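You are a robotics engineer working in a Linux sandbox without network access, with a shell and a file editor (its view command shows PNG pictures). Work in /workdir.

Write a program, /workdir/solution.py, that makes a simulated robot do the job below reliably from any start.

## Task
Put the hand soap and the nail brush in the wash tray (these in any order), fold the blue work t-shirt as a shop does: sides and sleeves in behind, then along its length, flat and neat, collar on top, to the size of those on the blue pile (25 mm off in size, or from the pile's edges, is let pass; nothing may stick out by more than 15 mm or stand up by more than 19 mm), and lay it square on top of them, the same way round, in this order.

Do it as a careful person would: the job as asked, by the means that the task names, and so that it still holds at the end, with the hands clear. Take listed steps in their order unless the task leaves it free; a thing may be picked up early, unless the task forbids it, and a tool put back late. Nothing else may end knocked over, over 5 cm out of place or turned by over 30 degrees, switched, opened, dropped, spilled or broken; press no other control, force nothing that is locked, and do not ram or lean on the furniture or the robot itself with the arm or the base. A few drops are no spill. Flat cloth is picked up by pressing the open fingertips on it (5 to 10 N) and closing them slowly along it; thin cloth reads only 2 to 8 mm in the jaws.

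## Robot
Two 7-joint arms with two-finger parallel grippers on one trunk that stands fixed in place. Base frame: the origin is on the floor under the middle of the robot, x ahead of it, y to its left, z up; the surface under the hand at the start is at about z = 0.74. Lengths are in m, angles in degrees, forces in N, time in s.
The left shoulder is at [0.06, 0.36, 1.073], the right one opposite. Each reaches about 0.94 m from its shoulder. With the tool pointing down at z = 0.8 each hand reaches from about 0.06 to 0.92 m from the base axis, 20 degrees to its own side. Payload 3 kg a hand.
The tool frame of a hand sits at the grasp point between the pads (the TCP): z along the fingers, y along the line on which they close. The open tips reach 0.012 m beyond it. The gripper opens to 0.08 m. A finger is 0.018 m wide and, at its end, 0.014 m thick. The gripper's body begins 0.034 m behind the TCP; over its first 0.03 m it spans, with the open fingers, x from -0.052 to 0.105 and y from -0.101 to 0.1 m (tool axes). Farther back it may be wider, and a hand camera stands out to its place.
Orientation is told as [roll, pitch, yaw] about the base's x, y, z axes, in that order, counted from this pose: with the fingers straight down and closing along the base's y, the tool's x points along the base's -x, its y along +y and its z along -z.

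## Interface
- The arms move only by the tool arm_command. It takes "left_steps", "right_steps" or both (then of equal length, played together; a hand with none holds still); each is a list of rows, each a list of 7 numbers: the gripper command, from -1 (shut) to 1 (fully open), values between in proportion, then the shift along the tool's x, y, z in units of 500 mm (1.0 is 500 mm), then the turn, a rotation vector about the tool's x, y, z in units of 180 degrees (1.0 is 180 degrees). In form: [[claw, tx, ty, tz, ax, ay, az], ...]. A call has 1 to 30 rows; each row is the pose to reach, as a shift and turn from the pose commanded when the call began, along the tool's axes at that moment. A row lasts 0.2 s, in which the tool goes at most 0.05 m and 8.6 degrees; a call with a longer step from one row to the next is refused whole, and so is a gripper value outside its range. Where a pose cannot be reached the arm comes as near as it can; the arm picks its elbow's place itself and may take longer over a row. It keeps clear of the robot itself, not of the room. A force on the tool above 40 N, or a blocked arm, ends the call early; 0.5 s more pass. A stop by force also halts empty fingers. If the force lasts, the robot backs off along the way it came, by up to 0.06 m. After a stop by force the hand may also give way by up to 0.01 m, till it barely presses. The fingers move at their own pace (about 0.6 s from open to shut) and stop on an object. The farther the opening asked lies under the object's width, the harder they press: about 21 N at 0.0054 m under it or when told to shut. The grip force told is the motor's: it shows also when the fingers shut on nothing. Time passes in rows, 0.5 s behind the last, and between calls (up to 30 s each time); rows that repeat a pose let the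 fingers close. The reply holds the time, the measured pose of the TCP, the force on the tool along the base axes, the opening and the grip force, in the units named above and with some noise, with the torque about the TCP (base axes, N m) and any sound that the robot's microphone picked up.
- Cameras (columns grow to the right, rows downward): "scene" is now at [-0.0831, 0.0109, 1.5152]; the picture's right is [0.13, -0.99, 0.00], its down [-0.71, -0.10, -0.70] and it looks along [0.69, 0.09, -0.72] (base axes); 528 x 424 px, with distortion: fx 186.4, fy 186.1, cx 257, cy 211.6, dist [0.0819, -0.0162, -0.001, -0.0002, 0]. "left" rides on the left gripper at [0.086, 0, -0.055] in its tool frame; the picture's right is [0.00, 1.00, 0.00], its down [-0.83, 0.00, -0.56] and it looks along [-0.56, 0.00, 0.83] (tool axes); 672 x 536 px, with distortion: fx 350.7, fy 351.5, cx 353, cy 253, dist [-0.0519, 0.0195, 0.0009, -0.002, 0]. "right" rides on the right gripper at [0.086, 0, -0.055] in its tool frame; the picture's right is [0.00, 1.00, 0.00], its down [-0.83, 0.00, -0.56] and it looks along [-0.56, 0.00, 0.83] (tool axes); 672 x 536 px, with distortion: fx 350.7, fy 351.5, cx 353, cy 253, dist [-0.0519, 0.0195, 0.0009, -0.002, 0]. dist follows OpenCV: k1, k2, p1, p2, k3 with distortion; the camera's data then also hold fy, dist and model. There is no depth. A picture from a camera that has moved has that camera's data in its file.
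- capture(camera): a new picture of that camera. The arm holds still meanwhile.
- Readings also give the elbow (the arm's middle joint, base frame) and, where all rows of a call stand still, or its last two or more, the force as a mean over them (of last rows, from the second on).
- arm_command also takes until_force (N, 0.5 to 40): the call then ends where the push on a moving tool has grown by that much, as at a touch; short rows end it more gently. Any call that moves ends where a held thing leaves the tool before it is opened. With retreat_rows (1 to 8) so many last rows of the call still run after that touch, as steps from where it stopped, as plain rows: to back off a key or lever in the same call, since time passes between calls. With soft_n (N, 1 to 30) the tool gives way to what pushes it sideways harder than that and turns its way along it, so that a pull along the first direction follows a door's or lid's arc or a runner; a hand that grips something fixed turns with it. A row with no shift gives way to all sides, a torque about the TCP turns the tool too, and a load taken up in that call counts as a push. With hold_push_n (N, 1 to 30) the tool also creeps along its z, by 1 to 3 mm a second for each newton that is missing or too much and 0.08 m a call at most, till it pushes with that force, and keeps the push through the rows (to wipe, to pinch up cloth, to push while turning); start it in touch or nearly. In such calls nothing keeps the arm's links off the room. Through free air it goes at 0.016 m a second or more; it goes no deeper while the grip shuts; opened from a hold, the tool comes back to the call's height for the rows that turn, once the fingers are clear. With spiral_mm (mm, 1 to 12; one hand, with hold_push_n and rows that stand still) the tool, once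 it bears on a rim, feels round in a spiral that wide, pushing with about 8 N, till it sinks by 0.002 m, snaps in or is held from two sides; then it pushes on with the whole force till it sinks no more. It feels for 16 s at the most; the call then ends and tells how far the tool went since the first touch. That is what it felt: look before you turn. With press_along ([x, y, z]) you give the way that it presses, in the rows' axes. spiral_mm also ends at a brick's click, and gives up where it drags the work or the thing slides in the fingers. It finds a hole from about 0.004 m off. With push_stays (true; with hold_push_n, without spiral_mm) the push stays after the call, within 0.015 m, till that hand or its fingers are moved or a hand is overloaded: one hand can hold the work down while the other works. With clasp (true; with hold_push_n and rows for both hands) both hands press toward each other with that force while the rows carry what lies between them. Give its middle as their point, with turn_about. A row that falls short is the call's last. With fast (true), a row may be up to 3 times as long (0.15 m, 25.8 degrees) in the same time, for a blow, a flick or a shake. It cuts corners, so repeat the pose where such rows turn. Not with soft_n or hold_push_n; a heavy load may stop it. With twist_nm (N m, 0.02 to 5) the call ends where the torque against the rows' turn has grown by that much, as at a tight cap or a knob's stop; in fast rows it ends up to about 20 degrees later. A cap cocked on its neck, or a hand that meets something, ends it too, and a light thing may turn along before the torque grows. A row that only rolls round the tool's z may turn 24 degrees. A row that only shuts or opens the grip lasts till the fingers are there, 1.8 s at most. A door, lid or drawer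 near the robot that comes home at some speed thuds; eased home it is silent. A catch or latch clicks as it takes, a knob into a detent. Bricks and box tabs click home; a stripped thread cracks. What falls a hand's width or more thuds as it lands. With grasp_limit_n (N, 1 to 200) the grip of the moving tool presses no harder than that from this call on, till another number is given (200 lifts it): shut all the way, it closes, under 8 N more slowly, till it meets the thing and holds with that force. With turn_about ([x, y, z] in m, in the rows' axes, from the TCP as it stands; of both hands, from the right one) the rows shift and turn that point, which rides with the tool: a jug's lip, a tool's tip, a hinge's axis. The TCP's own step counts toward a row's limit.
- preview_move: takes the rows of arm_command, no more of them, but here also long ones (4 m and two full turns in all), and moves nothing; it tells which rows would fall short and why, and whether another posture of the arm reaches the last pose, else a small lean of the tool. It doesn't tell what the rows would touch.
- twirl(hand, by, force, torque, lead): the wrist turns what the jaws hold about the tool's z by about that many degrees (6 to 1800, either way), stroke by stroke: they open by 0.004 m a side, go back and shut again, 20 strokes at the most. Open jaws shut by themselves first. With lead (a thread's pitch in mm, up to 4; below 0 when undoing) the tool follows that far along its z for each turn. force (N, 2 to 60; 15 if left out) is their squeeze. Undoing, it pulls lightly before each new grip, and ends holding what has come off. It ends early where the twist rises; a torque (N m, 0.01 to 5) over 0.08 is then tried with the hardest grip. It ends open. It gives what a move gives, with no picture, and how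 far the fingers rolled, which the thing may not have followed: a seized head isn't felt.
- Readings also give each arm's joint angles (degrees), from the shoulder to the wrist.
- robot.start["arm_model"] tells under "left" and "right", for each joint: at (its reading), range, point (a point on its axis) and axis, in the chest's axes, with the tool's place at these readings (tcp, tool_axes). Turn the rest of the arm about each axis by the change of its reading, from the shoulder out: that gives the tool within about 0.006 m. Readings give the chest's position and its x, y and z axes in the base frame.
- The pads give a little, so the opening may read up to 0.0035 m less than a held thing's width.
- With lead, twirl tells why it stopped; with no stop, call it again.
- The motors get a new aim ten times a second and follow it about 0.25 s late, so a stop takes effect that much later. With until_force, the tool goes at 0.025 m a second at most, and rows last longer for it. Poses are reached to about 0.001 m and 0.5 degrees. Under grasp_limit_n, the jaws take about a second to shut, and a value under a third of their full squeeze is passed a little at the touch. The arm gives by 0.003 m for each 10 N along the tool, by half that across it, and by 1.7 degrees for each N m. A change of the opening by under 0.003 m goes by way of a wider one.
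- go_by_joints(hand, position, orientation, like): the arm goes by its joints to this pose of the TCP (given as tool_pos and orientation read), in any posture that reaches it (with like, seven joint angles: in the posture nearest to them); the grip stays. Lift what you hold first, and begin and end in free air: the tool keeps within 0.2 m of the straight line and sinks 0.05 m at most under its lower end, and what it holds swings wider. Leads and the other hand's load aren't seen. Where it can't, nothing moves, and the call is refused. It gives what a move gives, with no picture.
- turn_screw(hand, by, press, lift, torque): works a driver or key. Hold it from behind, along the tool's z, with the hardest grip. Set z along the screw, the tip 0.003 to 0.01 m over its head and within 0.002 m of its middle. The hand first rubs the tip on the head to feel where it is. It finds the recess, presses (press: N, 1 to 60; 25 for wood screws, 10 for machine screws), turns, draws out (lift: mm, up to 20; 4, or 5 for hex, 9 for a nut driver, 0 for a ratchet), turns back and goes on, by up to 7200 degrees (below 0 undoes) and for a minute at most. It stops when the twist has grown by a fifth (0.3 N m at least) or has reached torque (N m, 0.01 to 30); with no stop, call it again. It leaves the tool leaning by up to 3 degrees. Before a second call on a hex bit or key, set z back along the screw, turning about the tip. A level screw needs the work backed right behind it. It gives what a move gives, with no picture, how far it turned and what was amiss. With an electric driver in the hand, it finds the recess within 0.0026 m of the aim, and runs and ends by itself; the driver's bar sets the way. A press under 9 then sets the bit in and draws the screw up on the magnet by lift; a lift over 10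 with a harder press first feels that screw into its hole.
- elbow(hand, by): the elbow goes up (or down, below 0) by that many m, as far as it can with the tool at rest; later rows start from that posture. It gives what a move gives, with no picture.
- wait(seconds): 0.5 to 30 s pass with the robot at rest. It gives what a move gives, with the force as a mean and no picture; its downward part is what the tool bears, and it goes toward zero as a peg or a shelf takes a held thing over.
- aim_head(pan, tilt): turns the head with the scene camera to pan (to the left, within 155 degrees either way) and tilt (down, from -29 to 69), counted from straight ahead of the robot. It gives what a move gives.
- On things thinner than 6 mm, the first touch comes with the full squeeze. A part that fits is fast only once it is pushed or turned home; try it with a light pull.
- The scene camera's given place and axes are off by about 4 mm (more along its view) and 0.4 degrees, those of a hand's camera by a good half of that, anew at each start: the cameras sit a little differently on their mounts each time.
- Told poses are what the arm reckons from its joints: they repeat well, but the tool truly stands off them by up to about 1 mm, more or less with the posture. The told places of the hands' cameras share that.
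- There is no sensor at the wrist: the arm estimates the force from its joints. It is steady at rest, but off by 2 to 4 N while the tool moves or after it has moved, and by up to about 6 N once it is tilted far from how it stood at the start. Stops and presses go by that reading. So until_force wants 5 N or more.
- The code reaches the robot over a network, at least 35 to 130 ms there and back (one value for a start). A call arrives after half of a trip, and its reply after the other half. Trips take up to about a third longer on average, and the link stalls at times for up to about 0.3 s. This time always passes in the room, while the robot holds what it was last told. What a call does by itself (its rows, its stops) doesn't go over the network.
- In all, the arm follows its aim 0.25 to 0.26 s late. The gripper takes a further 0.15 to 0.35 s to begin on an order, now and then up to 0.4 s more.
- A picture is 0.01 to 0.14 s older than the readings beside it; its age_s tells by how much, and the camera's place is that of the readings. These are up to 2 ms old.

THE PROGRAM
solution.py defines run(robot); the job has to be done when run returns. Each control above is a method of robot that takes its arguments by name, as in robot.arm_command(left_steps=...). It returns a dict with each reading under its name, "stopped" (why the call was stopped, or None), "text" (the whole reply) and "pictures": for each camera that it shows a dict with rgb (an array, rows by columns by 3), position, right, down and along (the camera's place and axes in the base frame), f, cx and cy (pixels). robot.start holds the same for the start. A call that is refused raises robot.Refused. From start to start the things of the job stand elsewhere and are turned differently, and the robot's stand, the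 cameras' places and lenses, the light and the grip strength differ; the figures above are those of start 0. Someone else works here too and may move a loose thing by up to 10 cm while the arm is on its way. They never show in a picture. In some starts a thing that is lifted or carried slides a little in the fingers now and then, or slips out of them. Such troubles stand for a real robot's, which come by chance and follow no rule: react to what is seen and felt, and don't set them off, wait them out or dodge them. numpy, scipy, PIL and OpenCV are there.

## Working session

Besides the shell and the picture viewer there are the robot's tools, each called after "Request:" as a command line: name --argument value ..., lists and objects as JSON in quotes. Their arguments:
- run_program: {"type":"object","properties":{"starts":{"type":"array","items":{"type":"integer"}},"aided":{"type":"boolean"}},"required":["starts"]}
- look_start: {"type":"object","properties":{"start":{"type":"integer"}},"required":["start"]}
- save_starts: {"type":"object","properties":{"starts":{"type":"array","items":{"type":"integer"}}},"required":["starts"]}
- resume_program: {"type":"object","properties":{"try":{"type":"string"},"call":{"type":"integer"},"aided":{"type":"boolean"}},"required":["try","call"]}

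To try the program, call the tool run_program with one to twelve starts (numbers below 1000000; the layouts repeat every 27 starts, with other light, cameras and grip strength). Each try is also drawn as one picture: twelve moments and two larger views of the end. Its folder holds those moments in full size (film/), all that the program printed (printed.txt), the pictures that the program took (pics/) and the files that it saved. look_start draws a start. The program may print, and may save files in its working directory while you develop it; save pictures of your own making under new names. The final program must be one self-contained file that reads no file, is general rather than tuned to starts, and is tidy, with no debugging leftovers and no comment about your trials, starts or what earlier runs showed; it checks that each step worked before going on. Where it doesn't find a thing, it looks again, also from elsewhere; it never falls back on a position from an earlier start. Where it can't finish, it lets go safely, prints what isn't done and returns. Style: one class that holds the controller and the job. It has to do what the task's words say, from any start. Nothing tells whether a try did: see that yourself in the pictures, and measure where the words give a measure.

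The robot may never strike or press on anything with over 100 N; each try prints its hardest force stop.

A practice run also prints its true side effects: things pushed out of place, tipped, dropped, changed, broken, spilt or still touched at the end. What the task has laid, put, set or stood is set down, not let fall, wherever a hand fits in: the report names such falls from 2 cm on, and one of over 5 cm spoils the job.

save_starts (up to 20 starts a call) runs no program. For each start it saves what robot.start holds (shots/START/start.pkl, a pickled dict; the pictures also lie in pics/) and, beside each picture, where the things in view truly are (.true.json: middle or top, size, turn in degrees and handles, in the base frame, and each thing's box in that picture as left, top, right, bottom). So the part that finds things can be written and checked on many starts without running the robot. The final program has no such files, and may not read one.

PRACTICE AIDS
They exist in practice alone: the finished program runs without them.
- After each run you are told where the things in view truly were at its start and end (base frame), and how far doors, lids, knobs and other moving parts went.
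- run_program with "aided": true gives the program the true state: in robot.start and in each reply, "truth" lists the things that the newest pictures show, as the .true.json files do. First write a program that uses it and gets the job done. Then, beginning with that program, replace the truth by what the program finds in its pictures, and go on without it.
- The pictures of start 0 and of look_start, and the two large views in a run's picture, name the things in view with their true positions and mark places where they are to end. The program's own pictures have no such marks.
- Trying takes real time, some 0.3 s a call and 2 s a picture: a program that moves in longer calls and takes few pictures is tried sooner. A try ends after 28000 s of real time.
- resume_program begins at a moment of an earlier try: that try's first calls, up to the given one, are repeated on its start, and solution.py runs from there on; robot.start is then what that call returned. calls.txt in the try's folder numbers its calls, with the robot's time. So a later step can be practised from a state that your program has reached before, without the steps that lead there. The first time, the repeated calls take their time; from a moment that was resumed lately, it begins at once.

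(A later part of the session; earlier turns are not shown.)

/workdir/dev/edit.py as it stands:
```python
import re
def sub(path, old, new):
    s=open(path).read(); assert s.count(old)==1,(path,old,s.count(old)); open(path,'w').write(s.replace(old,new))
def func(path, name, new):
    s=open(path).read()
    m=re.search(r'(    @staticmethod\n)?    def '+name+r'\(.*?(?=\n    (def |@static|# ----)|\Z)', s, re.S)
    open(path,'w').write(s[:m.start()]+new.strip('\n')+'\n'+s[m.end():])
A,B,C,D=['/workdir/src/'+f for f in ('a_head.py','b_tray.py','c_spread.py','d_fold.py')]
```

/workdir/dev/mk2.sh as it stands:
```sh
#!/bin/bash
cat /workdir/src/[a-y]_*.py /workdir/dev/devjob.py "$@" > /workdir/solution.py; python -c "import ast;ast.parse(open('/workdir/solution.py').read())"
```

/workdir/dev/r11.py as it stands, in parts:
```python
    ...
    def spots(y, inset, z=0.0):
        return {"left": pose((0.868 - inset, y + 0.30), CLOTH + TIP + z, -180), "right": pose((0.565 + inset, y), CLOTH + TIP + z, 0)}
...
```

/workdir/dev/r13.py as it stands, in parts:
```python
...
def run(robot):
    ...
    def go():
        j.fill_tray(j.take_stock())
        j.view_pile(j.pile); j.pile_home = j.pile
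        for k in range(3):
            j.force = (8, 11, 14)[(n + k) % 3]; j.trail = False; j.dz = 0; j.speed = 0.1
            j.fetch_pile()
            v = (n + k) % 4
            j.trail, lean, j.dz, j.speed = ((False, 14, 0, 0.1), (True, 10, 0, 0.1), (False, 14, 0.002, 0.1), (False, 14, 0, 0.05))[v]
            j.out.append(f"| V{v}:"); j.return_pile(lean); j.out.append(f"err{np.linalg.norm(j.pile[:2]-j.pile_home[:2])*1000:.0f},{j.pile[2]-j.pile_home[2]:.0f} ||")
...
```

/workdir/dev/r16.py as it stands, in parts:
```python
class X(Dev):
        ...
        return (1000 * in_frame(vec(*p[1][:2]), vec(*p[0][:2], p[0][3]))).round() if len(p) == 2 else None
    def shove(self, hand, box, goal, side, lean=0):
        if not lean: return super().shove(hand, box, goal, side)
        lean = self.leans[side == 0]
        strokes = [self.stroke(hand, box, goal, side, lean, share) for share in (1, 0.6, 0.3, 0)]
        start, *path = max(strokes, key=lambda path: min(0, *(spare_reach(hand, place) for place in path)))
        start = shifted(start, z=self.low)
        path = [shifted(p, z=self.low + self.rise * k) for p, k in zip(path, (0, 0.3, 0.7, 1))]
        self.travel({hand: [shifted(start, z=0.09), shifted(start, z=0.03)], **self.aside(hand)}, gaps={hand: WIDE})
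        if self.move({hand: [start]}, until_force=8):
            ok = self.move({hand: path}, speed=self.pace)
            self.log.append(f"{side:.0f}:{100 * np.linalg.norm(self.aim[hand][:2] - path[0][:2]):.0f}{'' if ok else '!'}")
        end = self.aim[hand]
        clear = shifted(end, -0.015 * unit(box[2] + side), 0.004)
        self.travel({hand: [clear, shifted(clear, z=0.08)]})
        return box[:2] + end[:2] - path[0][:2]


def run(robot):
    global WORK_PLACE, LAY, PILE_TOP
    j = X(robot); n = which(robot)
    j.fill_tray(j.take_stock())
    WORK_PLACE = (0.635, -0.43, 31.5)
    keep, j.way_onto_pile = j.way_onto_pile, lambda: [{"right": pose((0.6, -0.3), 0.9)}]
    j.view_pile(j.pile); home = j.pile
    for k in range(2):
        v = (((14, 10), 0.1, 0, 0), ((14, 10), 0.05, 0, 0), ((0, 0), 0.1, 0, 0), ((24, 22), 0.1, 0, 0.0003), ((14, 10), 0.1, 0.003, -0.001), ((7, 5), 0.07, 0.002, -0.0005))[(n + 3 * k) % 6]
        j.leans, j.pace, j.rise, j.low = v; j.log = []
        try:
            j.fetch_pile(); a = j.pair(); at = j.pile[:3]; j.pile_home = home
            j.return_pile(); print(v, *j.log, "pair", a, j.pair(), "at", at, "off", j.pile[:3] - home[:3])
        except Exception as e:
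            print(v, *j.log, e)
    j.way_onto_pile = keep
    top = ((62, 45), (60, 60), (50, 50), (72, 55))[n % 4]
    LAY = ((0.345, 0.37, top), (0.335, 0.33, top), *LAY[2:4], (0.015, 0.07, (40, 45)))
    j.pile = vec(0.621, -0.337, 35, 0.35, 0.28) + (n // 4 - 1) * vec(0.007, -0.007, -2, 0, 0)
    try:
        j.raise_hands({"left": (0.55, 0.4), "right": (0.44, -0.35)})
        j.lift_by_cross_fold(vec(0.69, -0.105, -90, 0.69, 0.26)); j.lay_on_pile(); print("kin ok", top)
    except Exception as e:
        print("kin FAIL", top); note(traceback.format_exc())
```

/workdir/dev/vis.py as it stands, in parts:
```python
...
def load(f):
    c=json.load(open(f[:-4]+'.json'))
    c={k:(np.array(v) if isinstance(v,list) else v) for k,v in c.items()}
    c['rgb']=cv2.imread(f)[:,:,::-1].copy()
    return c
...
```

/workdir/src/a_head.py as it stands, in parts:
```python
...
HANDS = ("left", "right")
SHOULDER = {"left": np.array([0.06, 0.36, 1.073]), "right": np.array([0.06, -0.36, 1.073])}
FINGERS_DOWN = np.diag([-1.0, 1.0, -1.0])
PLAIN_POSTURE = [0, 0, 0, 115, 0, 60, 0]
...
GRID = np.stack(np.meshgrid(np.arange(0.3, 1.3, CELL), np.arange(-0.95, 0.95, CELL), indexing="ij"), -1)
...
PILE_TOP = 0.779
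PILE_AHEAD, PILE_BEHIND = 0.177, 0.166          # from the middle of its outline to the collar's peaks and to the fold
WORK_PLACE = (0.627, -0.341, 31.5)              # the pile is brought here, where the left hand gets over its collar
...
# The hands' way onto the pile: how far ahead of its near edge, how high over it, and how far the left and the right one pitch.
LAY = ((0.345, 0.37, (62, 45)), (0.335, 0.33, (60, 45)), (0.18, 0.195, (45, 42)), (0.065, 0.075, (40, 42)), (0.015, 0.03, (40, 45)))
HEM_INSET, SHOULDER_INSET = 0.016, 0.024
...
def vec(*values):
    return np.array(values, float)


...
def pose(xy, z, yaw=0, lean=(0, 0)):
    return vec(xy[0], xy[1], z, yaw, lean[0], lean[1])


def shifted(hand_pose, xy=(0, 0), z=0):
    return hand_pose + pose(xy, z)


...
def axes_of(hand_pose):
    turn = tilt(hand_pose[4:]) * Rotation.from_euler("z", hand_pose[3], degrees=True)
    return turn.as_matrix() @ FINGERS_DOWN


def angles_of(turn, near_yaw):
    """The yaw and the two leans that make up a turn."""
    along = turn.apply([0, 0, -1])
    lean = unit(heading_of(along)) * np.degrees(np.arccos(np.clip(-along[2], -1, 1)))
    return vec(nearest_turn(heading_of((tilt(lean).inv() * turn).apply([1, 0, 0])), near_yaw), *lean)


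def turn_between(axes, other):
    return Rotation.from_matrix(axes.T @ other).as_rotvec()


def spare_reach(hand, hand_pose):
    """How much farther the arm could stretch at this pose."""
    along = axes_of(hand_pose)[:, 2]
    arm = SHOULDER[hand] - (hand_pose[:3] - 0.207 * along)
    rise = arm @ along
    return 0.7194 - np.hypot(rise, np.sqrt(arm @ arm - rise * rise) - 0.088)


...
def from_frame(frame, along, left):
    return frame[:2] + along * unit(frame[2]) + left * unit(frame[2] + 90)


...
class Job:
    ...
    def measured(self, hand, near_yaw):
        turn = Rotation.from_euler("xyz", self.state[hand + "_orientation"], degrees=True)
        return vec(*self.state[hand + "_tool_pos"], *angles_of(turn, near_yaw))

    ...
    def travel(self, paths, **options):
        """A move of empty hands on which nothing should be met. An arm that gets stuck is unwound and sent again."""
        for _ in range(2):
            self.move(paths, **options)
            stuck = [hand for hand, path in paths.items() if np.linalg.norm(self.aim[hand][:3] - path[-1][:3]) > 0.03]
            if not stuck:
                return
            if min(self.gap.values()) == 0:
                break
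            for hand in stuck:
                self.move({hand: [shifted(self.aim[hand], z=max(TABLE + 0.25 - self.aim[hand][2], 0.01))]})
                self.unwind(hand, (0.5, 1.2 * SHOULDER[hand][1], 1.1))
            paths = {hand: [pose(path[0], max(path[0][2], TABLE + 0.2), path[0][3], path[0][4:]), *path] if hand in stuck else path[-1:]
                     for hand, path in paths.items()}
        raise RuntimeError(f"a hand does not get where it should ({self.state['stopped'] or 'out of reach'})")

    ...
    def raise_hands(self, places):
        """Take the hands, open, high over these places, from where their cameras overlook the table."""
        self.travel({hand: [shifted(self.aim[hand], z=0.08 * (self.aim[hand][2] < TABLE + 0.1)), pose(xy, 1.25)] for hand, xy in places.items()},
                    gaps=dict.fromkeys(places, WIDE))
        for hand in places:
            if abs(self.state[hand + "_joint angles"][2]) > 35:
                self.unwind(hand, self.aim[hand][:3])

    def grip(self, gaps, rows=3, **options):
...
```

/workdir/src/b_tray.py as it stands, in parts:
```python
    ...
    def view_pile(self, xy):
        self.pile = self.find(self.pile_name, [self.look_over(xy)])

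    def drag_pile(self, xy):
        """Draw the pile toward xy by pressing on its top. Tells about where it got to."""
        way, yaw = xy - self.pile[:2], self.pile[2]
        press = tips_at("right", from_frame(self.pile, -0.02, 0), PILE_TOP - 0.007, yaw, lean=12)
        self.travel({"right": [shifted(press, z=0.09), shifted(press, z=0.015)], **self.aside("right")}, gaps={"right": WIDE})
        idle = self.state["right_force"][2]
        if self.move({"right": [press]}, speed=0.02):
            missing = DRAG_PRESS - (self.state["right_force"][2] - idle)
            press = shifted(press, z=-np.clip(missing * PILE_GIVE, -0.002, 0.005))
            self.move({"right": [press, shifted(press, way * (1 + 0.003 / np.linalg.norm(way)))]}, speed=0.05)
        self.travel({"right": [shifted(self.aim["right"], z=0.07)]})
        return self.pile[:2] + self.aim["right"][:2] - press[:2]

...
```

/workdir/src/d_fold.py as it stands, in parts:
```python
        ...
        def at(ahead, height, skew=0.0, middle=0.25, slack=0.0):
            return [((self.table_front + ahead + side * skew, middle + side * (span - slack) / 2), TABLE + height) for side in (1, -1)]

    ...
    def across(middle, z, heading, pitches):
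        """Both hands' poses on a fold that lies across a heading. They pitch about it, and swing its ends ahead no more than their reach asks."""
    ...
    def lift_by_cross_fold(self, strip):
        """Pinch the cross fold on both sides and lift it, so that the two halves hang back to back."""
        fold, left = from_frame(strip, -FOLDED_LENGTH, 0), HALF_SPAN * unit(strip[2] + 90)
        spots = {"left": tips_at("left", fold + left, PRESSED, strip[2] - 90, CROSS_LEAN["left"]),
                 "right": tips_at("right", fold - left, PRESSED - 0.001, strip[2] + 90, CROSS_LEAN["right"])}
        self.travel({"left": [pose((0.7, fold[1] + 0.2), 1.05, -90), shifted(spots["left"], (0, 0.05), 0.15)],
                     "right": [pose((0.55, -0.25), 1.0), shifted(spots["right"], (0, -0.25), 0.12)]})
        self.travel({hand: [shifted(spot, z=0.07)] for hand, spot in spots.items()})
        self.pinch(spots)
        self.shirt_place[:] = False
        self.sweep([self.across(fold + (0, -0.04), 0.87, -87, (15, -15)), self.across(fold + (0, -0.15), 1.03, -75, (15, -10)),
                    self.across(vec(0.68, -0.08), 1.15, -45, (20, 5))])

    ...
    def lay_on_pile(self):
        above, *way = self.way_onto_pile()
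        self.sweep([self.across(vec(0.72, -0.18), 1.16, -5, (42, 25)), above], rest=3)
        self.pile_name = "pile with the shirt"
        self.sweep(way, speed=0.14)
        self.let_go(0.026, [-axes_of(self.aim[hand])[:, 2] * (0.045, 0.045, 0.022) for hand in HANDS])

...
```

Request:
run_program --starts '[0,1,2,3,4,5,6,7,8,9,10,11]' --aided true

```text
start 0: the program ran to its end; ended at 156 s after 83 calls; force stops 0; side effects: shop pile was pushed out of place; picture: runs/035_start0/film.png
truly, at the start (base frame, m): hand soap middle [0.604, -0.107, 0.752], turned -89.0 degrees; wash tray top [0.695, 0.33, 0.744], turned -90.0 degrees; nail brush middle [0.621, -0.206, 0.753], turned -115.0 degrees; blue work t-shirt middle [0.768, -0.025, 0.764], its own corners (two of the hem, then the upper outer ends) [[0.737, 0.151, 0.75], [0.764, 0.064, 0.741], [0.823, 0.102, 0.741], [0.798, 0.022, 0.784]], the middle of its top edge [0.762, 0.011, 0.776], 22% lying open; wash tray middle [0.695, 0.33, 0.751], turned -90.0 degrees; folded blue t-shirt middle [0.803, -0.542, 0.769], turned -97.0 degrees; folded blue t-shirt middle [0.807, -0.555, 0.749], turned -99.0 degrees
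truly, at the end (base frame, m): hand soap middle [0.726, 0.333, 0.756], turned -89.0 degrees; wash tray top [0.695, 0.33, 0.744], turned -90.0 degrees; nail brush middle [0.66, 0.33, 0.757], turned -90.0 degrees; blue work t-shirt middle [0.768, -0.025, 0.764], its own corners (two of the hem, then the upper outer ends) [[0.737, 0.151, 0.75], [0.764, 0.064, 0.741], [0.823, 0.102, 0.741], [0.798, 0.022, 0.784]], the middle of its top edge [0.762, 0.011, 0.776], 22% lying open; folded blue t-shirt middle [0.687, -0.397, 0.769], turned -70.0 degrees; folded blue t-shirt middle [0.691, -0.402, 0.749], turned -73.0 degrees
((14, 10), 0.1, 0, 0) the pile is not to be seen
((24, 22), 0.1, 0, 0.0003) the pile is not to be seen
kin ok (62, 45)

start 1: the program ran to its end; ended at 236 s after 114 calls; force stops 1, the hardest at 40 N; side effects: none; picture: runs/035_start1/film.png
truly, at the start (base frame, m): hand soap middle [0.606, -0.103, 0.752], turned -61.0 degrees; wash tray top [0.695, 0.33, 0.744], turned -90.0 degrees; nail brush middle [0.589, -0.272, 0.753], turned -77.0 degrees; blue work t-shirt middle [0.768, -0.025, 0.764], its own corners (two of the hem, then the upper outer ends) [[0.737, 0.151, 0.75], [0.764, 0.064, 0.741], [0.823, 0.102, 0.741], [0.798, 0.022, 0.784]], the middle of its top edge [0.762, 0.011, 0.776], 22% lying open; wash tray middle [0.695, 0.33, 0.751], turned -90.0 degrees; folded blue t-shirt middle [0.821, -0.409, 0.769], turned -90.0 degrees; folded blue t-shirt middle [0.827, -0.418, 0.749], turned -93.0 degrees
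truly, at the end (base frame, m): hand soap middle [0.718, 0.326, 0.756], turned -90.0 degrees; wash tray top [0.693, 0.33, 0.744], turned -90.0 degrees; nail brush middle [0.652, 0.336, 0.757], turned -90.0 degrees; blue work t-shirt middle [0.772, -0.025, 0.764], its own corners (two of the hem, then the upper outer ends) [[0.731, 0.15, 0.751], [0.764, 0.064, 0.741], [0.823, 0.102, 0.741], [0.798, 0.024, 0.784]], the middle of its top edge [0.763, 0.012, 0.776], 21% lying open; folded blue t-shirt middle [0.819, -0.386, 0.769], turned -86.0 degrees; folded blue t-shirt middle [0.824, -0.386, 0.749], turned -89.0 degrees
((14, 10), 0.05, 0, 0) 0:20 tuple indices must be integers or slices, not numpy.bool
((14, 10), 0.1, 0.003, -0.001) 0:21 tuple indices must be integers or slices, not numpy.bool
kin ok (60, 60)

start 2: the program ran to its end; ended at 217 s after 109 calls; force stops 3, the hardest at 40 N; side effects: shop pile was pushed out of place; picture: runs/035_start2/film.png
truly, at the start (base frame, m): hand soap middle [0.591, -0.099, 0.752], turned -73.0 degrees; wash tray top [0.695, 0.33, 0.744], turned -90.0 degrees; nail brush middle [0.585, -0.294, 0.753], turned -99.0 degrees; blue work t-shirt middle [0.768, -0.025, 0.764], its own corners (two of the hem, then the upper outer ends) [[0.737, 0.15, 0.75], [0.764, 0.064, 0.741], [0.823, 0.102, 0.741], [0.798, 0.021, 0.784]], the middle of its top edge [0.762, 0.011, 0.776], 22% lying open; wash tray middle [0.695, 0.33, 0.751], turned -90.0 degrees
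truly, at the end (base frame, m): hand soap middle [0.724, 0.328, 0.756], turned -90.0 degrees; wash tray top [0.695, 0.33, 0.744], turned -90.0 degrees; nail brush middle [0.662, 0.33, 0.757], turned -90.0 degrees; blue work t-shirt middle [0.769, -0.025, 0.764], its own corners (two of the hem, then the upper outer ends) [[0.737, 0.15, 0.75], [0.764, 0.064, 0.741], [0.823, 0.102, 0.741], [0.798, 0.022, 0.784]], the middle of its top edge [0.762, 0.011, 0.776], 22% lying open; folded blue t-shirt middle [0.807, -0.389, 0.769], turned -88.0 degrees; folded blue t-shirt middle [0.812, -0.391, 0.749], turned -90.0 degrees
((0, 0), 0.1, 0, 0) 0:19! tuple indices must be integers or slices, not numpy.bool
((7, 5), 0.07, 0.002, -0.0005) 0:18! tuple indices must be integers or slices, not numpy.bool
kin ok (50, 50)

start 3: the program ran to its end; ended at 182 s after 91 calls; force stops 0; side effects: shop pile was pushed out of place; picture: runs/035_start3/film.png
truly, at the start (base frame, m): hand soap middle [0.617, -0.145, 0.752], turned -98.0 degrees; wash tray top [0.695, 0.33, 0.744], turned -90.0 degrees; nail brush middle [0.69, -0.271, 0.753], turned -102.0 degrees; blue work t-shirt middle [0.768, -0.025, 0.764], its own corners (two of the hem, then the upper outer ends) [[0.737, 0.15, 0.75], [0.764, 0.064, 0.741], [0.823, 0.102, 0.741], [0.798, 0.021, 0.784]], the middle of its top edge [0.762, 0.011, 0.776], 22% lying open; wash tray middle [0.695, 0.33, 0.751], turned -90.0 degrees
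truly, at the end (base frame, m): hand soap middle [0.724, 0.327, 0.756], turned -90.0 degrees; wash tray top [0.695, 0.33, 0.744], turned -90.0 degrees; nail brush middle [0.657, 0.329, 0.757], turned -89.0 degrees; blue work t-shirt middle [0.768, -0.025, 0.764], its own corners (two of the hem, then the upper outer ends) [[0.737, 0.15, 0.75], [0.764, 0.064, 0.741], [0.823, 0.102, 0.741], [0.798, 0.021, 0.784]], the middle of its top edge [0.762, 0.011, 0.776], 22% lying open; folded blue t-shirt middle [0.639, -0.423, 0.769], turned -61.0 degrees; folded blue t-shirt middle [0.64, -0.433, 0.749], turned -63.0 degrees
((24, 22), 0.1, 0, 0.0003) tuple indices must be integers or slices, not numpy.bool
((14, 10), 0.1, 0, 0) tuple indices must be integers or slices, not numpy.bool
kin ok (72, 55)

start 4: the program ran to its end; ended at 236 s after 124 calls; force stops 2, the hardest at 40 N; side effects: shop pile was pushed out of place; picture: runs/035_start4/film.png
truly, at the start (base frame, m): hand soap middle [0.667, -0.247, 0.752], turned -103.0 degrees; wash tray top [0.695, 0.33, 0.744], turned -90.0 degrees; nail brush middle [0.585, -0.322, 0.753], turned -85.0 degrees; blue work t-shirt middle [0.768, -0.025, 0.764], its own corners (two of the hem, then the upper outer ends) [[0.737, 0.15, 0.75], [0.764, 0.064, 0.741], [0.823, 0.102, 0.741], [0.798, 0.021, 0.784]], the middle of its top edge [0.762, 0.011, 0.776], 22% lying open; wash tray middle [0.695, 0.33, 0.751], turned -90.0 degrees
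truly, at the end (base frame, m): hand soap middle [0.721, 0.328, 0.756], turned -90.0 degrees; wash tray top [0.695, 0.33, 0.744], turned -90.0 degrees; nail brush middle [0.657, 0.33, 0.757], turned -90.0 degrees; blue work t-shirt middle [0.768, -0.025, 0.764], its own corners (two of the hem, then the upper outer ends) [[0.737, 0.15, 0.75], [0.764, 0.064, 0.741], [0.823, 0.102, 0.741], [0.798, 0.021, 0.784]], the middle of its top edge [0.762, 0.011, 0.776], 22% lying open; folded blue t-shirt middle [0.642, -0.418, 0.769], turned -54.0 degrees; folded blue t-shirt middle [0.644, -0.428, 0.749], turned -57.0 degrees
((14, 10), 0.1, 0.003, -0.001) tuple indices must be integers or slices, not numpy.bool
((14, 10), 0.05, 0, 0) tuple indices must be integers or slices, not numpy.bool
kin ok (62, 45)

start 5: the program ran to its end; ended at 233 s after 121 calls; force stops 2, the hardest at 40 N; side effects: shop pile was pushed out of place; picture: runs/035_start5/film.png
truly, at the start (base frame, m): hand soap middle [0.675, -0.236, 0.752], turned -81.0 degrees; wash tray top [0.695, 0.33, 0.744], turned -90.0 degrees; nail brush middle [0.591, -0.269, 0.753], turned -115.0 degrees; blue work t-shirt middle [0.768, -0.025, 0.764], its own corners (two of the hem, then the upper outer ends) [[0.737, 0.15, 0.75], [0.764, 0.064, 0.741], [0.823, 0.102, 0.741], [0.798, 0.021, 0.784]], the middle of its top edge [0.762, 0.011, 0.776], 22% lying open; wash tray middle [0.695, 0.33, 0.751], turned -90.0 degrees
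truly, at the end (base frame, m): hand soap middle [0.722, 0.33, 0.756], turned -90.0 degrees; wash tray top [0.695, 0.33, 0.744], turned -90.0 degrees; nail brush middle [0.659, 0.331, 0.757], turned -90.0 degrees; blue work t-shirt middle [0.768, -0.025, 0.764], its own corners (two of the hem, then the upper outer ends) [[0.737, 0.15, 0.75], [0.764, 0.064, 0.741], [0.823, 0.102, 0.741], [0.798, 0.021, 0.784]], the middle of its top edge [0.762, 0.011, 0.776], 22% lying open; folded blue t-shirt middle [0.641, -0.423, 0.769], turned -60.0 degrees; folded blue t-shirt middle [0.642, -0.433, 0.749], turned -63.0 degrees
((7, 5), 0.07, 0.002, -0.0005) tuple indices must be integers or slices, not numpy.bool
((0, 0), 0.1, 0, 0) tuple indices must be integers or slices, not numpy.bool
kin FAIL (60, 60)

start 6: the program ran to its end; ended at 223 s after 107 calls; force stops 1, the hardest at 40 N; side effects: shop pile was pushed out of place; picture: runs/035_start6/film.png
truly, at the start (base frame, m): hand soap middle [0.608, -0.086, 0.752], turned -81.0 degrees; wash tray top [0.695, 0.33, 0.744], turned -90.0 degrees; nail brush middle [0.61, -0.217, 0.753], turned -84.0 degrees; blue work t-shirt middle [0.768, -0.025, 0.764], its own corners (two of the hem, then the upper outer ends) [[0.737, 0.15, 0.75], [0.764, 0.064, 0.741], [0.823, 0.102, 0.741], [0.798, 0.021, 0.784]], the middle of its top edge [0.762, 0.011, 0.776], 22% lying open; wash tray middle [0.695, 0.33, 0.751], turned -90.0 degrees; folded blue t-shirt middle [0.85, -0.462, 0.769], turned -94.0 degrees
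truly, at the end (base frame, m): hand soap middle [0.721, 0.326, 0.756], turned -90.0 degrees; wash tray top [0.695, 0.33, 0.744], turned -90.0 degrees; nail brush middle [0.659, 0.33, 0.757], turned -90.0 degrees; blue work t-shirt middle [0.769, -0.024, 0.764], its own corners (two of the hem, then the upper outer ends) [[0.737, 0.15, 0.75], [0.764, 0.064, 0.741], [0.823, 0.102, 0.741], [0.798, 0.022, 0.784]], the middle of its top edge [0.762, 0.011, 0.776], 22% lying open; folded blue t-shirt middle [0.781, -0.377, 0.769], turned -80.0 degrees; folded blue t-shirt middle [0.786, -0.372, 0.749], turned -83.0 degrees
((14, 10), 0.1, 0, 0) 0:23 tuple indices must be integers or slices, not numpy.bool
((24, 22), 0.1, 0, 0.0003) 0:15! tuple indices must be integers or slices, not numpy.bool
kin ok (50, 50)

start 7: the program ran to its end; ended at 212 s after 100 calls; force stops 0; side effects: none; picture: runs/035_start7/film.png
truly, at the start (base frame, m): hand soap middle [0.593, -0.199, 0.752], turned -76.0 degrees; wash tray top [0.695, 0.33, 0.744], turned -90.0 degrees; nail brush middle [0.585, -0.336, 0.753], turned -104.0 degrees; blue work t-shirt middle [0.768, -0.025, 0.764], its own corners (two of the hem, then the upper outer ends) [[0.737, 0.15, 0.75], [0.764, 0.064, 0.741], [0.823, 0.102, 0.741], [0.798, 0.021, 0.784]], the middle of its top edge [0.762, 0.011, 0.776], 22% lying open; wash tray middle [0.695, 0.33, 0.751], turned -90.0 degrees; folded blue t-shirt middle [0.831, -0.421, 0.769], turned -96.0 degrees
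truly, at the end (base frame, m): hand soap middle [0.722, 0.324, 0.756], turned -90.0 degrees; wash tray top [0.694, 0.33, 0.744], turned -90.0 degrees; nail brush middle [0.654, 0.326, 0.757], turned -90.0 degrees; blue work t-shirt middle [0.769, -0.025, 0.764], its own corners (two of the hem, then the upper outer ends) [[0.737, 0.15, 0.75], [0.764, 0.064, 0.741], [0.823, 0.102, 0.741], [0.798, 0.022, 0.784]], the middle of its top edge [0.762, 0.011, 0.776], 22% lying open; folded blue t-shirt middle [0.835, -0.39, 0.769], turned -91.0 degrees; folded blue t-shirt middle [0.839, -0.395, 0.749], turned -94.0 degrees
((14, 10), 0.05, 0, 0) 0:21 tuple indices must be integers or slices, not numpy.bool
((14, 10), 0.1, 0.003, -0.001) 0:23 tuple indices must be integers or slices, not numpy.bool
kin ok (72, 55)

start 8: the program ran to its end; ended at 148 s after 76 calls; force stops 0; side effects: shop pile was pushed out of place; picture: runs/035_start8/film.png
truly, at the start (base frame, m): hand soap middle [0.609, -0.075, 0.752], turned -69.0 degrees; wash tray top [0.695, 0.33, 0.744], turned -90.0 degrees; nail brush middle [0.633, -0.225, 0.753], turned -119.0 degrees; blue work t-shirt middle [0.768, -0.025, 0.764], its own corners (two of the hem, then the upper outer ends) [[0.737, 0.15, 0.75], [0.764, 0.064, 0.741], [0.823, 0.102, 0.741], [0.798, 0.021, 0.784]], the middle of its top edge [0.762, 0.011, 0.776], 22% lying open; wash tray middle [0.695, 0.33, 0.751], turned -90.0 degrees; folded blue t-shirt middle [0.776, -0.525, 0.769], turned -78.0 degrees; folded blue t-shirt middle [0.781, -0.526, 0.749], turned -81.0 degrees
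truly, at the end (base frame, m): hand soap middle [0.72, 0.33, 0.756], turned -90.0 degrees; wash tray top [0.695, 0.33, 0.744], turned -90.0 degrees; nail brush middle [0.66, 0.33, 0.757], turned -90.0 degrees; blue work t-shirt middle [0.768, -0.025, 0.764], its own corners (two of the hem, then the upper outer ends) [[0.737, 0.15, 0.75], [0.764, 0.064, 0.741], [0.823, 0.102, 0.741], [0.798, 0.021, 0.784]], the middle of its top edge [0.762, 0.011, 0.776], 22% lying open; folded blue t-shirt middle [0.65, -0.412, 0.769], turned -62.0 degrees; folded blue t-shirt middle [0.654, -0.425, 0.749], turned -64.0 degrees
((0, 0), 0.1, 0, 0) tuple indices must be integers or slices, not numpy.bool
((7, 5), 0.07, 0.002, -0.0005) tuple indices must be integers or slices, not numpy.bool
kin ok (62, 45)

start 9: the program ran to its end; ended at 193 s after 104 calls; force stops 1, the hardest at 40 N; side effects: shop pile was pushed out of place; picture: runs/035_start9/film.png
truly, at the start (base frame, m): hand soap middle [0.613, -0.108, 0.752], turned -87.0 degrees; wash tray top [0.695, 0.33, 0.744], turned -90.0 degrees; nail brush middle [0.612, -0.259, 0.753], turned -103.0 degrees; blue work t-shirt middle [0.768, -0.025, 0.764], its own corners (two of the hem, then the upper outer ends) [[0.737, 0.15, 0.75], [0.764, 0.064, 0.741], [0.823, 0.102, 0.741], [0.798, 0.021, 0.784]], the middle of its top edge [0.762, 0.011, 0.776], 22% lying open; wash tray middle [0.695, 0.33, 0.751], turned -90.0 degrees; folded blue t-shirt middle [0.835, -0.532, 0.769], turned -82.0 degrees; folded blue t-shirt middle [0.839, -0.531, 0.749], turned -84.0 degrees
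truly, at the end (base frame, m): hand soap middle [0.72, 0.323, 0.756], turned -88.0 degrees; wash tray top [0.695, 0.33, 0.744], turned -90.0 degrees; nail brush middle [0.658, 0.329, 0.757], turned -90.0 degrees; blue work t-shirt middle [0.768, -0.025, 0.764], its own corners (two of the hem, then the upper outer ends) [[0.737, 0.15, 0.75], [0.764, 0.064, 0.741], [0.823, 0.102, 0.741], [0.798, 0.021, 0.784]], the middle of its top edge [0.762, 0.011, 0.776], 22% lying open; folded blue t-shirt middle [0.641, -0.421, 0.769], turned -55.0 degrees; folded blue t-shirt middle [0.644, -0.431, 0.749], turned -57.0 degrees
((24, 22), 0.1, 0, 0.0003) tuple indices must be integers or slices, not numpy.bool
((14, 10), 0.1, 0, 0) tuple indices must be integers or slices, not numpy.bool
kin ok (60, 60)

start 10: the program ran to its end; ended at 210 s after 116 calls; force stops 1, the hardest at 40 N; side effects: shop pile was pushed out of place; picture: runs/035_start10/film.png
truly, at the start (base frame, m): hand soap middle [0.626, -0.198, 0.752], turned -69.0 degrees; wash tray top [0.695, 0.33, 0.744], turned -90.0 degrees; nail brush middle [0.6, -0.3, 0.753], turned -94.0 degrees; blue work t-shirt middle [0.768, -0.025, 0.764], its own corners (two of the hem, then the upper outer ends) [[0.737, 0.15, 0.75], [0.764, 0.064, 0.741], [0.823, 0.102, 0.741], [0.798, 0.021, 0.784]], the middle of its top edge [0.762, 0.011, 0.776], 22% lying open; wash tray middle [0.695, 0.33, 0.751], turned -90.0 degrees; folded blue t-shirt middle [0.8, -0.516, 0.769], turned -84.0 degrees; folded blue t-shirt middle [0.805, -0.518, 0.749], turned -87.0 degrees
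truly, at the end (base frame, m): hand soap middle [0.72, 0.325, 0.756], turned -90.0 degrees; wash tray top [0.695, 0.33, 0.744], turned -90.0 degrees; nail brush middle [0.66, 0.332, 0.757], turned -90.0 degrees; blue work t-shirt middle [0.768, -0.025, 0.764], its own corners (two of the hem, then the upper outer ends) [[0.737, 0.15, 0.75], [0.764, 0.064, 0.741], [0.823, 0.102, 0.741], [0.798, 0.021, 0.784]], the middle of its top edge [0.762, 0.011, 0.776], 22% lying open; folded blue t-shirt middle [0.637, -0.421, 0.769], turned -55.0 degrees; folded blue t-shirt middle [0.638, -0.43, 0.749], turned -57.0 degrees
((14, 10), 0.1, 0.003, -0.001) tuple indices must be integers or slices, not numpy.bool
((14, 10), 0.05, 0, 0) tuple indices must be integers or slices, not numpy.bool
kin ok (50, 50)

start 11: the program ran to its end; ended at 212 s after 103 calls; force stops 1, the hardest at 40 N; side effects: shop pile was pushed out of place; picture: runs/035_start11/film.png
truly, at the start (base frame, m): hand soap middle [0.588, -0.08, 0.752], turned -93.0 degrees; wash tray top [0.695, 0.33, 0.744], turned -90.0 degrees; nail brush middle [0.592, -0.254, 0.753], turned -89.0 degrees; blue work t-shirt middle [0.768, -0.025, 0.764], its own corners (two of the hem, then the upper outer ends) [[0.737, 0.15, 0.75], [0.764, 0.064, 0.741], [0.823, 0.102, 0.741], [0.798, 0.021, 0.784]], the middle of its top edge [0.762, 0.011, 0.776], 22% lying open; wash tray middle [0.695, 0.33, 0.751], turned -90.0 degrees
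truly, at the end (base frame, m): hand soap middle [0.722, 0.332, 0.756], turned -90.0 degrees; wash tray top [0.695, 0.33, 0.744], turned -90.0 degrees; nail brush middle [0.662, 0.328, 0.757], turned -90.0 degrees; blue work t-shirt middle [0.771, -0.024, 0.764], its own corners (two of the hem, then the upper outer ends) [[0.733, 0.15, 0.751], [0.764, 0.064, 0.741], [0.823, 0.102, 0.741], [0.798, 0.023, 0.784]], the middle of its top edge [0.762, 0.012, 0.776], 22% lying open; folded blue t-shirt middle [0.771, -0.38, 0.769], turned -79.0 degrees; folded blue t-shirt middle [0.777, -0.377, 0.749], turned -82.0 degrees
((7, 5), 0.07, 0.002, -0.0005) 0:22 tuple indices must be integers or slices, not numpy.bool
((0, 0), 0.1, 0, 0) 0:14! tuple indices must be integers or slices, not numpy.bool
kin ok (72, 55)
```

```bash
cd /workdir; grep -h -A1 "STOP.*passed" runs/035_start*/log.txt | grep -v "^--" | paste - - | awk '{print $4,$9, $24,$25,$26,$27,$28,$29,$30,$31,$32}' | cut -c1-150; grep -B7 -m1 "^Traceback" runs/035_start5/log.txt | cut -c1-250; for s in 0 1 2 3; do grep "Q \[" runs/035_start$s/log.txt | tail -2; done; grep -h "spot pile\|true pile" runs/035_start0/log.txt | tail -18 | uniq | head
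```

```text
fetch_pile>drag_pile 5 0.79 ] [-1. 12. -0.] op 0.0801 F [-0.9,
fetch_pile>drag_pile 7 0.79 ] [22. 11. 5.] op 0.08 F [0.2,
return_pile>shove 12 0.755] [ 5. 0. -0.] op 0.0799 F [0.6,
fetch_pile>drag_pile 6 0.79 ] [-8. 12. -2.] op 0.0797 F [-1.4,
return_pile>shove 14 0.754] [-5. -0. -0.] op 0.0797 F [0.2, -0.3,
return_pile>shove 19 0.756] [-3. 5. -0.] op 0.0797 F [1.0, -2.6,
fetch_pile>drag_pile 5 0.79 ] [18. 11. 4.] op 0.0794 F [-1.6,
fetch_pile>drag_pile 5 0.79 ] [18. 11. 4.] op 0.0794 F [-0.2,
fetch_pile>drag_pile 7 0.79 ] [-12. 12. -2.] op 0.08 F [-0.9,
fetch_pile>drag_pile 5 0.791] [15. 12. 3.] op 0.08 F [-0.8, 0.5,
return_pile>shove 12 0.755] [ 4. 22. 2.] op 0.08 F [1.1,
fetch_pile>drag_pile 4 0.79 ] [25. 11. 5.] op 0.08 F [2.6,
        Q [58.4, 53.9, -24.9, 44.6, -39.3, 61.7, -3.4] [-147.0, -34.0, 128.1, 86.6, 92.4, 77.5, -179.8]
#118 t=233.0 r=434 lay_on_pile>sweep  
      l [ 0.49  -0.342  0.856] [-62.  41.  10.] op 0.0 F [1.5, -1.5, 1.2]  OFF [ 0.034  0.023  0.007  3.456 -0.233  2.425]
        q [72.5, 70.4, -14.4, 45.4, -31.7, 62.4, 20.7]
      r [ 0.589 -0.449  0.868] [134.  17.  44.] op 0.0 F [0.6, -0.3, -0.5]  OFF [ 0.051  0.033  0.019 -0.7   -2.556 -1.871]
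        q [-163.9, -27.6, 140.4, 124.8, 75.6, 68.5, -208.8]
        TEXT right hand out of reach, approached as far as the arm can: row 17 (row 17: joint 1, 7 at its end (1 is at the shoulder); short by 0.024 m and 1.0 degrees) | left joints allow a turn about the tool's z of: [230.0, -100.0] | right joints a
Traceback (most recent call last):
```

```bash
cd /workdir; grep "Q \[" runs/035_start5/log.txt | cut -c50-; cat > dev/ik.py <<'E'
import sys,pickle; sys.path.insert(0,'/workdir/dev')
from t2 import *
from scipy.optimize import least_squares
S=pickle.load(open('/workdir/shots/0/start.pkl','rb')); M=S['arm_model']; CH=np.array(S['chest position'])
def joints(h): return M[h]['joints'] if 'joints' in M[h] else M[h]
def fk(h,q):
    R=np.eye(3); t=np.zeros(3)
    for j,a in zip(joints(h),q):
        r=Rotation.from_rotvec(np.radians(a-j['at'])*np.array(j['axis'])).as_matrix(); p=np.array(j['point'])
        t=t+R@(p-r@p); R=R@r
    return R@np.array(M[h]['tcp'])+t+CH, R@np.array(M[h]['tool_axes']).T
def ik(h,p,q0,q3):
    def f(q):
        x,A=fk(h,q); return np.r_[(x-p[:3])*5,turn_between(A,axes_of(p)),(q[2]-q3)/60]
    r=least_squares(f,q0); return r.x.round(),round(r.cost,5)
if __name__=='__main__':
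    print([j['range'] for j in joints('right')])
    for hd in (31,35):
      for pitch in (30,45):
        for sw in (0,-10):
            pile=vec(0.621,-0.337,hd); m=from_frame(pile,0.015-PILE_BEHIND,-0.072)
            t=Rotation.from_euler("yz",(-pitch,hd+sw),degrees=True)*Rotation.from_euler("zx",(90,24),degrees=True)
            p=vec(*m,0.809,*angles_of(t,hd+90))
            print(hd,pitch,sw,*[ik('right',p,[-50,30,30,130,50,45,-200],q3)[0][[0,4,5,6]] for q3 in (0,20,35)])
E
python dev/ik.py
```

```text
67.1] [-103.9, -75.8, 131.8, 56.6, 32.7, 45.6, 44.2]
0.1] [-95.9, 6.4, 118.4, 118.3, -0.6, 40.7, -24.4]
-3.4] [-147.0, -34.0, 128.1, 86.6, 92.4, 77.5, -179.8]Traceback (most recent call last):
  File "/workdir/dev/ik.py", line 17, in <module>
    print([j['range'] for j in joints('right')])
           ~^^^^^^^^^
TypeError: string indices must be integers, not 'str'
```

```bash
cd /workdir; python - <<'E'
import pickle
S=pickle.load(open('/workdir/shots/0/start.pkl','rb')); M=S['arm_model']['right']
print({k:(v if k not in('joints',) else list(v.items())[:1] if isinstance(v,dict) else v[:1]) for k,v in M.items()} if len(M)<5 else list(M.keys()))
E
```

```text
['at', 'range', 'point', 'axis', 'slides', 'tcp', 'tool_axes']
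```

```bash
cd /workdir; sed -i "s/^def joints(h):.*/def joints(h): return [dict(zip(('at','range','point','axis'),v)) for v in zip(*(M[h][k] for k in ('at','range','point','axis')))]/" dev/ik.py; cat >> dev/ik.py <<'E'
    print(fk('right',S['right_joint angles']))
    for m,z,hd,ps in (((0.69,0.1),1.03,-75,(15,-10)),((0.68,-0.08),1.15,-45,(20,5)),((0.72,-0.07),1.15,-45,(25,-5)),((0.73,-0.06),1.15,-45,(25,-12)),((0.72,-0.18),1.16,-5,(42,25)),((0.74,-0.17),1.16,-5,(45,15))):
        k=Job.across(vec(*m),z,hd,ps); print(m,ps,k['left'][3:].round(),round(spare_reach('left',k['left']),3),ik('right',k['right'],[0,10,20,110,10,50,-40],15))
E
python dev/ik.py
```

```text
[[-164.0, 164.0], [-99.0, 99.0], [-164.0, 164.0], [6.0, 174.0], [-164.0, 164.0], [-33.0, 179.0], [-209.0, 119.0]]
31 30 0 [ -23.   58.   46. -200.] [ -43.   50.   40. -195.] [ -58.   40.   35. -189.]
31 30 -10 [ -22.   67.   41. -198.] [ -42.   60.   35. -195.] [ -57.   52.   30. -190.]
31 45 0 [ -27.   72.   53. -220.] [ -47.   65.   46. -217.] [ -62.   58.   40. -213.]
31 45 -10 [ -26.   83.   49. -220.] [ -45.   78.   42. -219.] [ -60.   73.   36. -217.]
35 30 0 [ -23.   54.   48. -199.] [ -43.   44.   43. -194.] [ -59.   34.   38. -187.]
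35 30 -10 [ -23.   62.   44. -198.] [ -42.   54.   38. -193.] [ -58.   45.   32. -188.]
35 45 0 [ -27.   67.   56. -218.] [ -47.   60.   48. -215.] [ -62.   51.   42. -210.]
35 45 -10 [ -26.   78.   51. -219.] [ -46.   72.   44. -217.] [ -61.   65.   37. -214.]
(array([ 0.623, -0.306,  1.066]), array([[-1.,  0., -0.],
       [ 0.,  1.,  0.],
       [ 0.,  0., -1.]]))
(0.69, 0.1) (15, -10) [-167.   -8.  -17.] 0.04 (array([ 24.,  21.,  15., 106., -12.,  28.,  33.]), np.float64(0.0))
(0.68, -0.08) (20, 5) [-137.    5.  -23.] 0.037 (array([  6.,  -3.,  15., 118.,   9.,  41., -31.]), np.float64(0.0))
(0.72, -0.07) (25, -5) [-138.    9.  -26.] 0.024 (array([  4.,   6.,  15., 106.,  17.,  50., -34.]), np.float64(0.0))
(0.73, -0.06) (25, -12) [-138.    9.  -26.] 0.018 (array([  4.,  10.,  15., 100.,  22.,  55., -35.]), np.float64(0.0))
(0.72, -0.18) (42, 25) [-100.   40.  -17.] 0.083 (array([  -8.,    4.,   15.,  110.,   28.,   41., -101.]), np.float64(0.0))
(0.74, -0.17) (45, 15) [-100.   43.  -17.] 0.08 (array([ -8.,  12.,  15.,  97.,  22.,  54., -92.]), np.float64(0.0))
```

```bash
cd /workdir; for f in runs/03[24]_start*/log.txt; do grep -A2 -E "lift_by_cross_fold>pinch" $f | tail -0; awk '/lift_by_cross_fold>pinch/{f=1} f&&/pinch>grip/{getline a; getline b; match(a,/op [0-9.]+/); x=substr(a,RSTART+3,RLENGTH-3); match(b,/op [0-9.]+/); printf "%.1f/%.1f ", x*1000, substr(b,RSTART+3,RLENGTH-3)*1000; exit}' $f; done; echo; for f in runs/03[24]_start*/log.txt; do awk '/fold_sides>pinch/{f=1} f&&/pinch>grip/{getline a; getline b; match(a,/op [0-9.]+/); x=substr(a,RSTART+3,RLENGTH-3); match(b,/op [0-9.]+/); printf "%.1f/%.1f ", x*1000, substr(b,RSTART+3,RLENGTH-3)*1000; exit}' $f; done; echo
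python - <<'E'
import sys; sys.path.insert(0,'dev')
from edit import *
func(A,'unwind','''
    def unwind(self, hand, goal):
        """Take an arm by its joints to a pose in free air, in its plain posture."""
        turn = Rotation.from_matrix(axes_of(goal) @ FINGERS_DOWN).as_euler("xyz", degrees=True)
        self.state = self.robot.go_by_joints(hand=hand, position=goal[:3].tolist(), orientation=turn.tolist(), like=PLAIN_POSTURE)
        self.aim[hand] = self.measured(hand, goal[3])

    def straighten(self, hands):
        """Unwind the arms whose upper arm has twisted round; the hands stay where they are."""
        for hand in hands:
            if abs(self.state[hand + "_joint angles"][2]) > 35:
                self.unwind(hand, self.aim[hand])
''')
sub(A,'''        for hand in places:
            if abs(self.state[hand + "_joint angles"][2]) > 35:
                self.unwind(hand, self.aim[hand][:3])
''','''        self.straighten(places)
''')
sub(A,"self.unwind(hand, (0.5, 1.2 * SHOULDER[hand][1], 1.1))","self.unwind(hand, pose((0.55, 1.2 * SHOULDER[hand][1]), 1.1))")
sub(A,"(0.18, 0.195, (45, 42)), (0.065, 0.075, (40, 42)), (0.015, 0.03, (40, 45)))","(0.18, 0.195, (45, 40)), (0.065, 0.075, (40, 37)), (0.013, 0.03, (38, 36)))")
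sub(D,'''        self.travel({hand: [shifted(spot, z=0.07)] for hand, spot in spots.items()})
''','''        self.straighten(HANDS)
        self.travel({hand: [shifted(spot, z=0.07)] for hand, spot in spots.items()})
''')
sub(D,"self.across(vec(0.68, -0.08), 1.15, -45, (20, 5))","self.across(vec(0.725, -0.065), 1.15, -45, (20, -8))")
sub(D,"self.across(vec(0.72, -0.18), 1.16, -5, (42, 25))","self.across(vec(0.745, -0.17), 1.16, -5, (42, 18))")
s=open('dev/r16.py').read()
s=s.replace("self.leans[side == 0]","self.leans[int(side == 0)]")
s=s.replace("global WORK_PLACE, LAY, PILE_TOP","global WORK_PLACE, LAY, DRAG_PRESS")
s=s.replace("    j.view_pile(j.pile); home = j.pile\n","    j.view_pile(j.pile); home = j.pile; j.shirt_place = GRID[..., 1] > -0.19\n")
s=s.replace("""(((14, 10), 0.1, 0, 0), ((14, 10), 0.05, 0, 0), ((0, 0), 0.1, 0, 0), ((24, 22), 0.1, 0, 0.0003), ((14, 10), 0.1, 0.003, -0.001), ((7, 5), 0.07, 0.002, -0.0005))[(n + 3 * k) % 6]""",
"""(((14, 10), 0.1, 0, 0), ((14, 10), 0.05, 0, 0), ((14, 10), 0.1, 0.003, -0.001), ((14, 10), 0.05, 0.003, -0.001))[(n + k) % 4]
        DRAG_PRESS = (13.5, 10.5, 8)[(n + k) % 3]""").replace("for k in range(2):","for k in range(3):")
s=s.replace("print(v, *j.log, \"pair\"","print((n + k) % 4, DRAG_PRESS, *j.log, \"pair\"").replace('"at", at, "off", j.pile[:3] - home[:3]','"at", at.round(3), "off", ((j.pile[:3] - home[:3]) * (1000, 1000, 1)).round()')
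s=s.replace("    def shove(","""    def drag_pile(self, xy):
        a = self.pile[:2]; b = super().drag_pile(xy); self.view_pile(b)
        self.log.append(f"d{100 * np.linalg.norm(xy - a):.0f}>{100 * np.linalg.norm(b - a):.0f}>{100 * np.linalg.norm(self.pile[:2] - a):.0f}"); return b
    def shove(""")
s=s.replace("top = ((62, 45), (60, 60), (50, 50), (72, 55))[n % 4]","top = ((62, 45), (60, 60))[n % 2]").replace("(0.015, 0.07, (40, 45))","(0.013, 0.06, (38, 36))").replace("(n // 4 - 1)","(n % 3 - 1)")
s=s.replace('print("kin ok", top)','print("kin ok", top, j.state["right_joint angles"])')
open('dev/r16.py','w').write(s)
E
python dev/dry.py; dev/mk2.sh dev/which.py dev/r16.py
```

```text
7.4/9.4 7.2/7.2 6.2/6.5 7.1/7.1 8.8/6.8 7.2/8.0 6.6/7.3 6.3/6.3 7.0/6.5 8.5/7.1 7.2/8.4 8.0/8.5 7.9/7.6 8.8/7.3 8.4/7.7 8.3/8.7 6.4/8.4 7.0/8.3 7.1/6.5 
4.3/4.8 5.3/8.0 5.0/4.6 4.4/6.5 4.9/4.8 5.1/3.7 4.6/6.5 5.9/6.3 6.5/0.0 6.3/4.6 6.1/6.1 5.1/4.2 4.5/0.0 4.0/6.5 6.6/6.3 4.6/7.3 4.7/6.2 4.6/6.0 4.4/4.8 4.1/4.9 4.2/4.2 
['fold_sides', 'let_go'] right step 0.033 turn 0.0 spare -0.002 [ 0.819 -0.053  0.852 90.     3.695  1.533]
['lift_by_cross_fold'] right step 0.03 turn 7.4 spare 0.003 [ 0.62   0.007  0.876  0.    26.     0.   ]
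65.60000000000001
```

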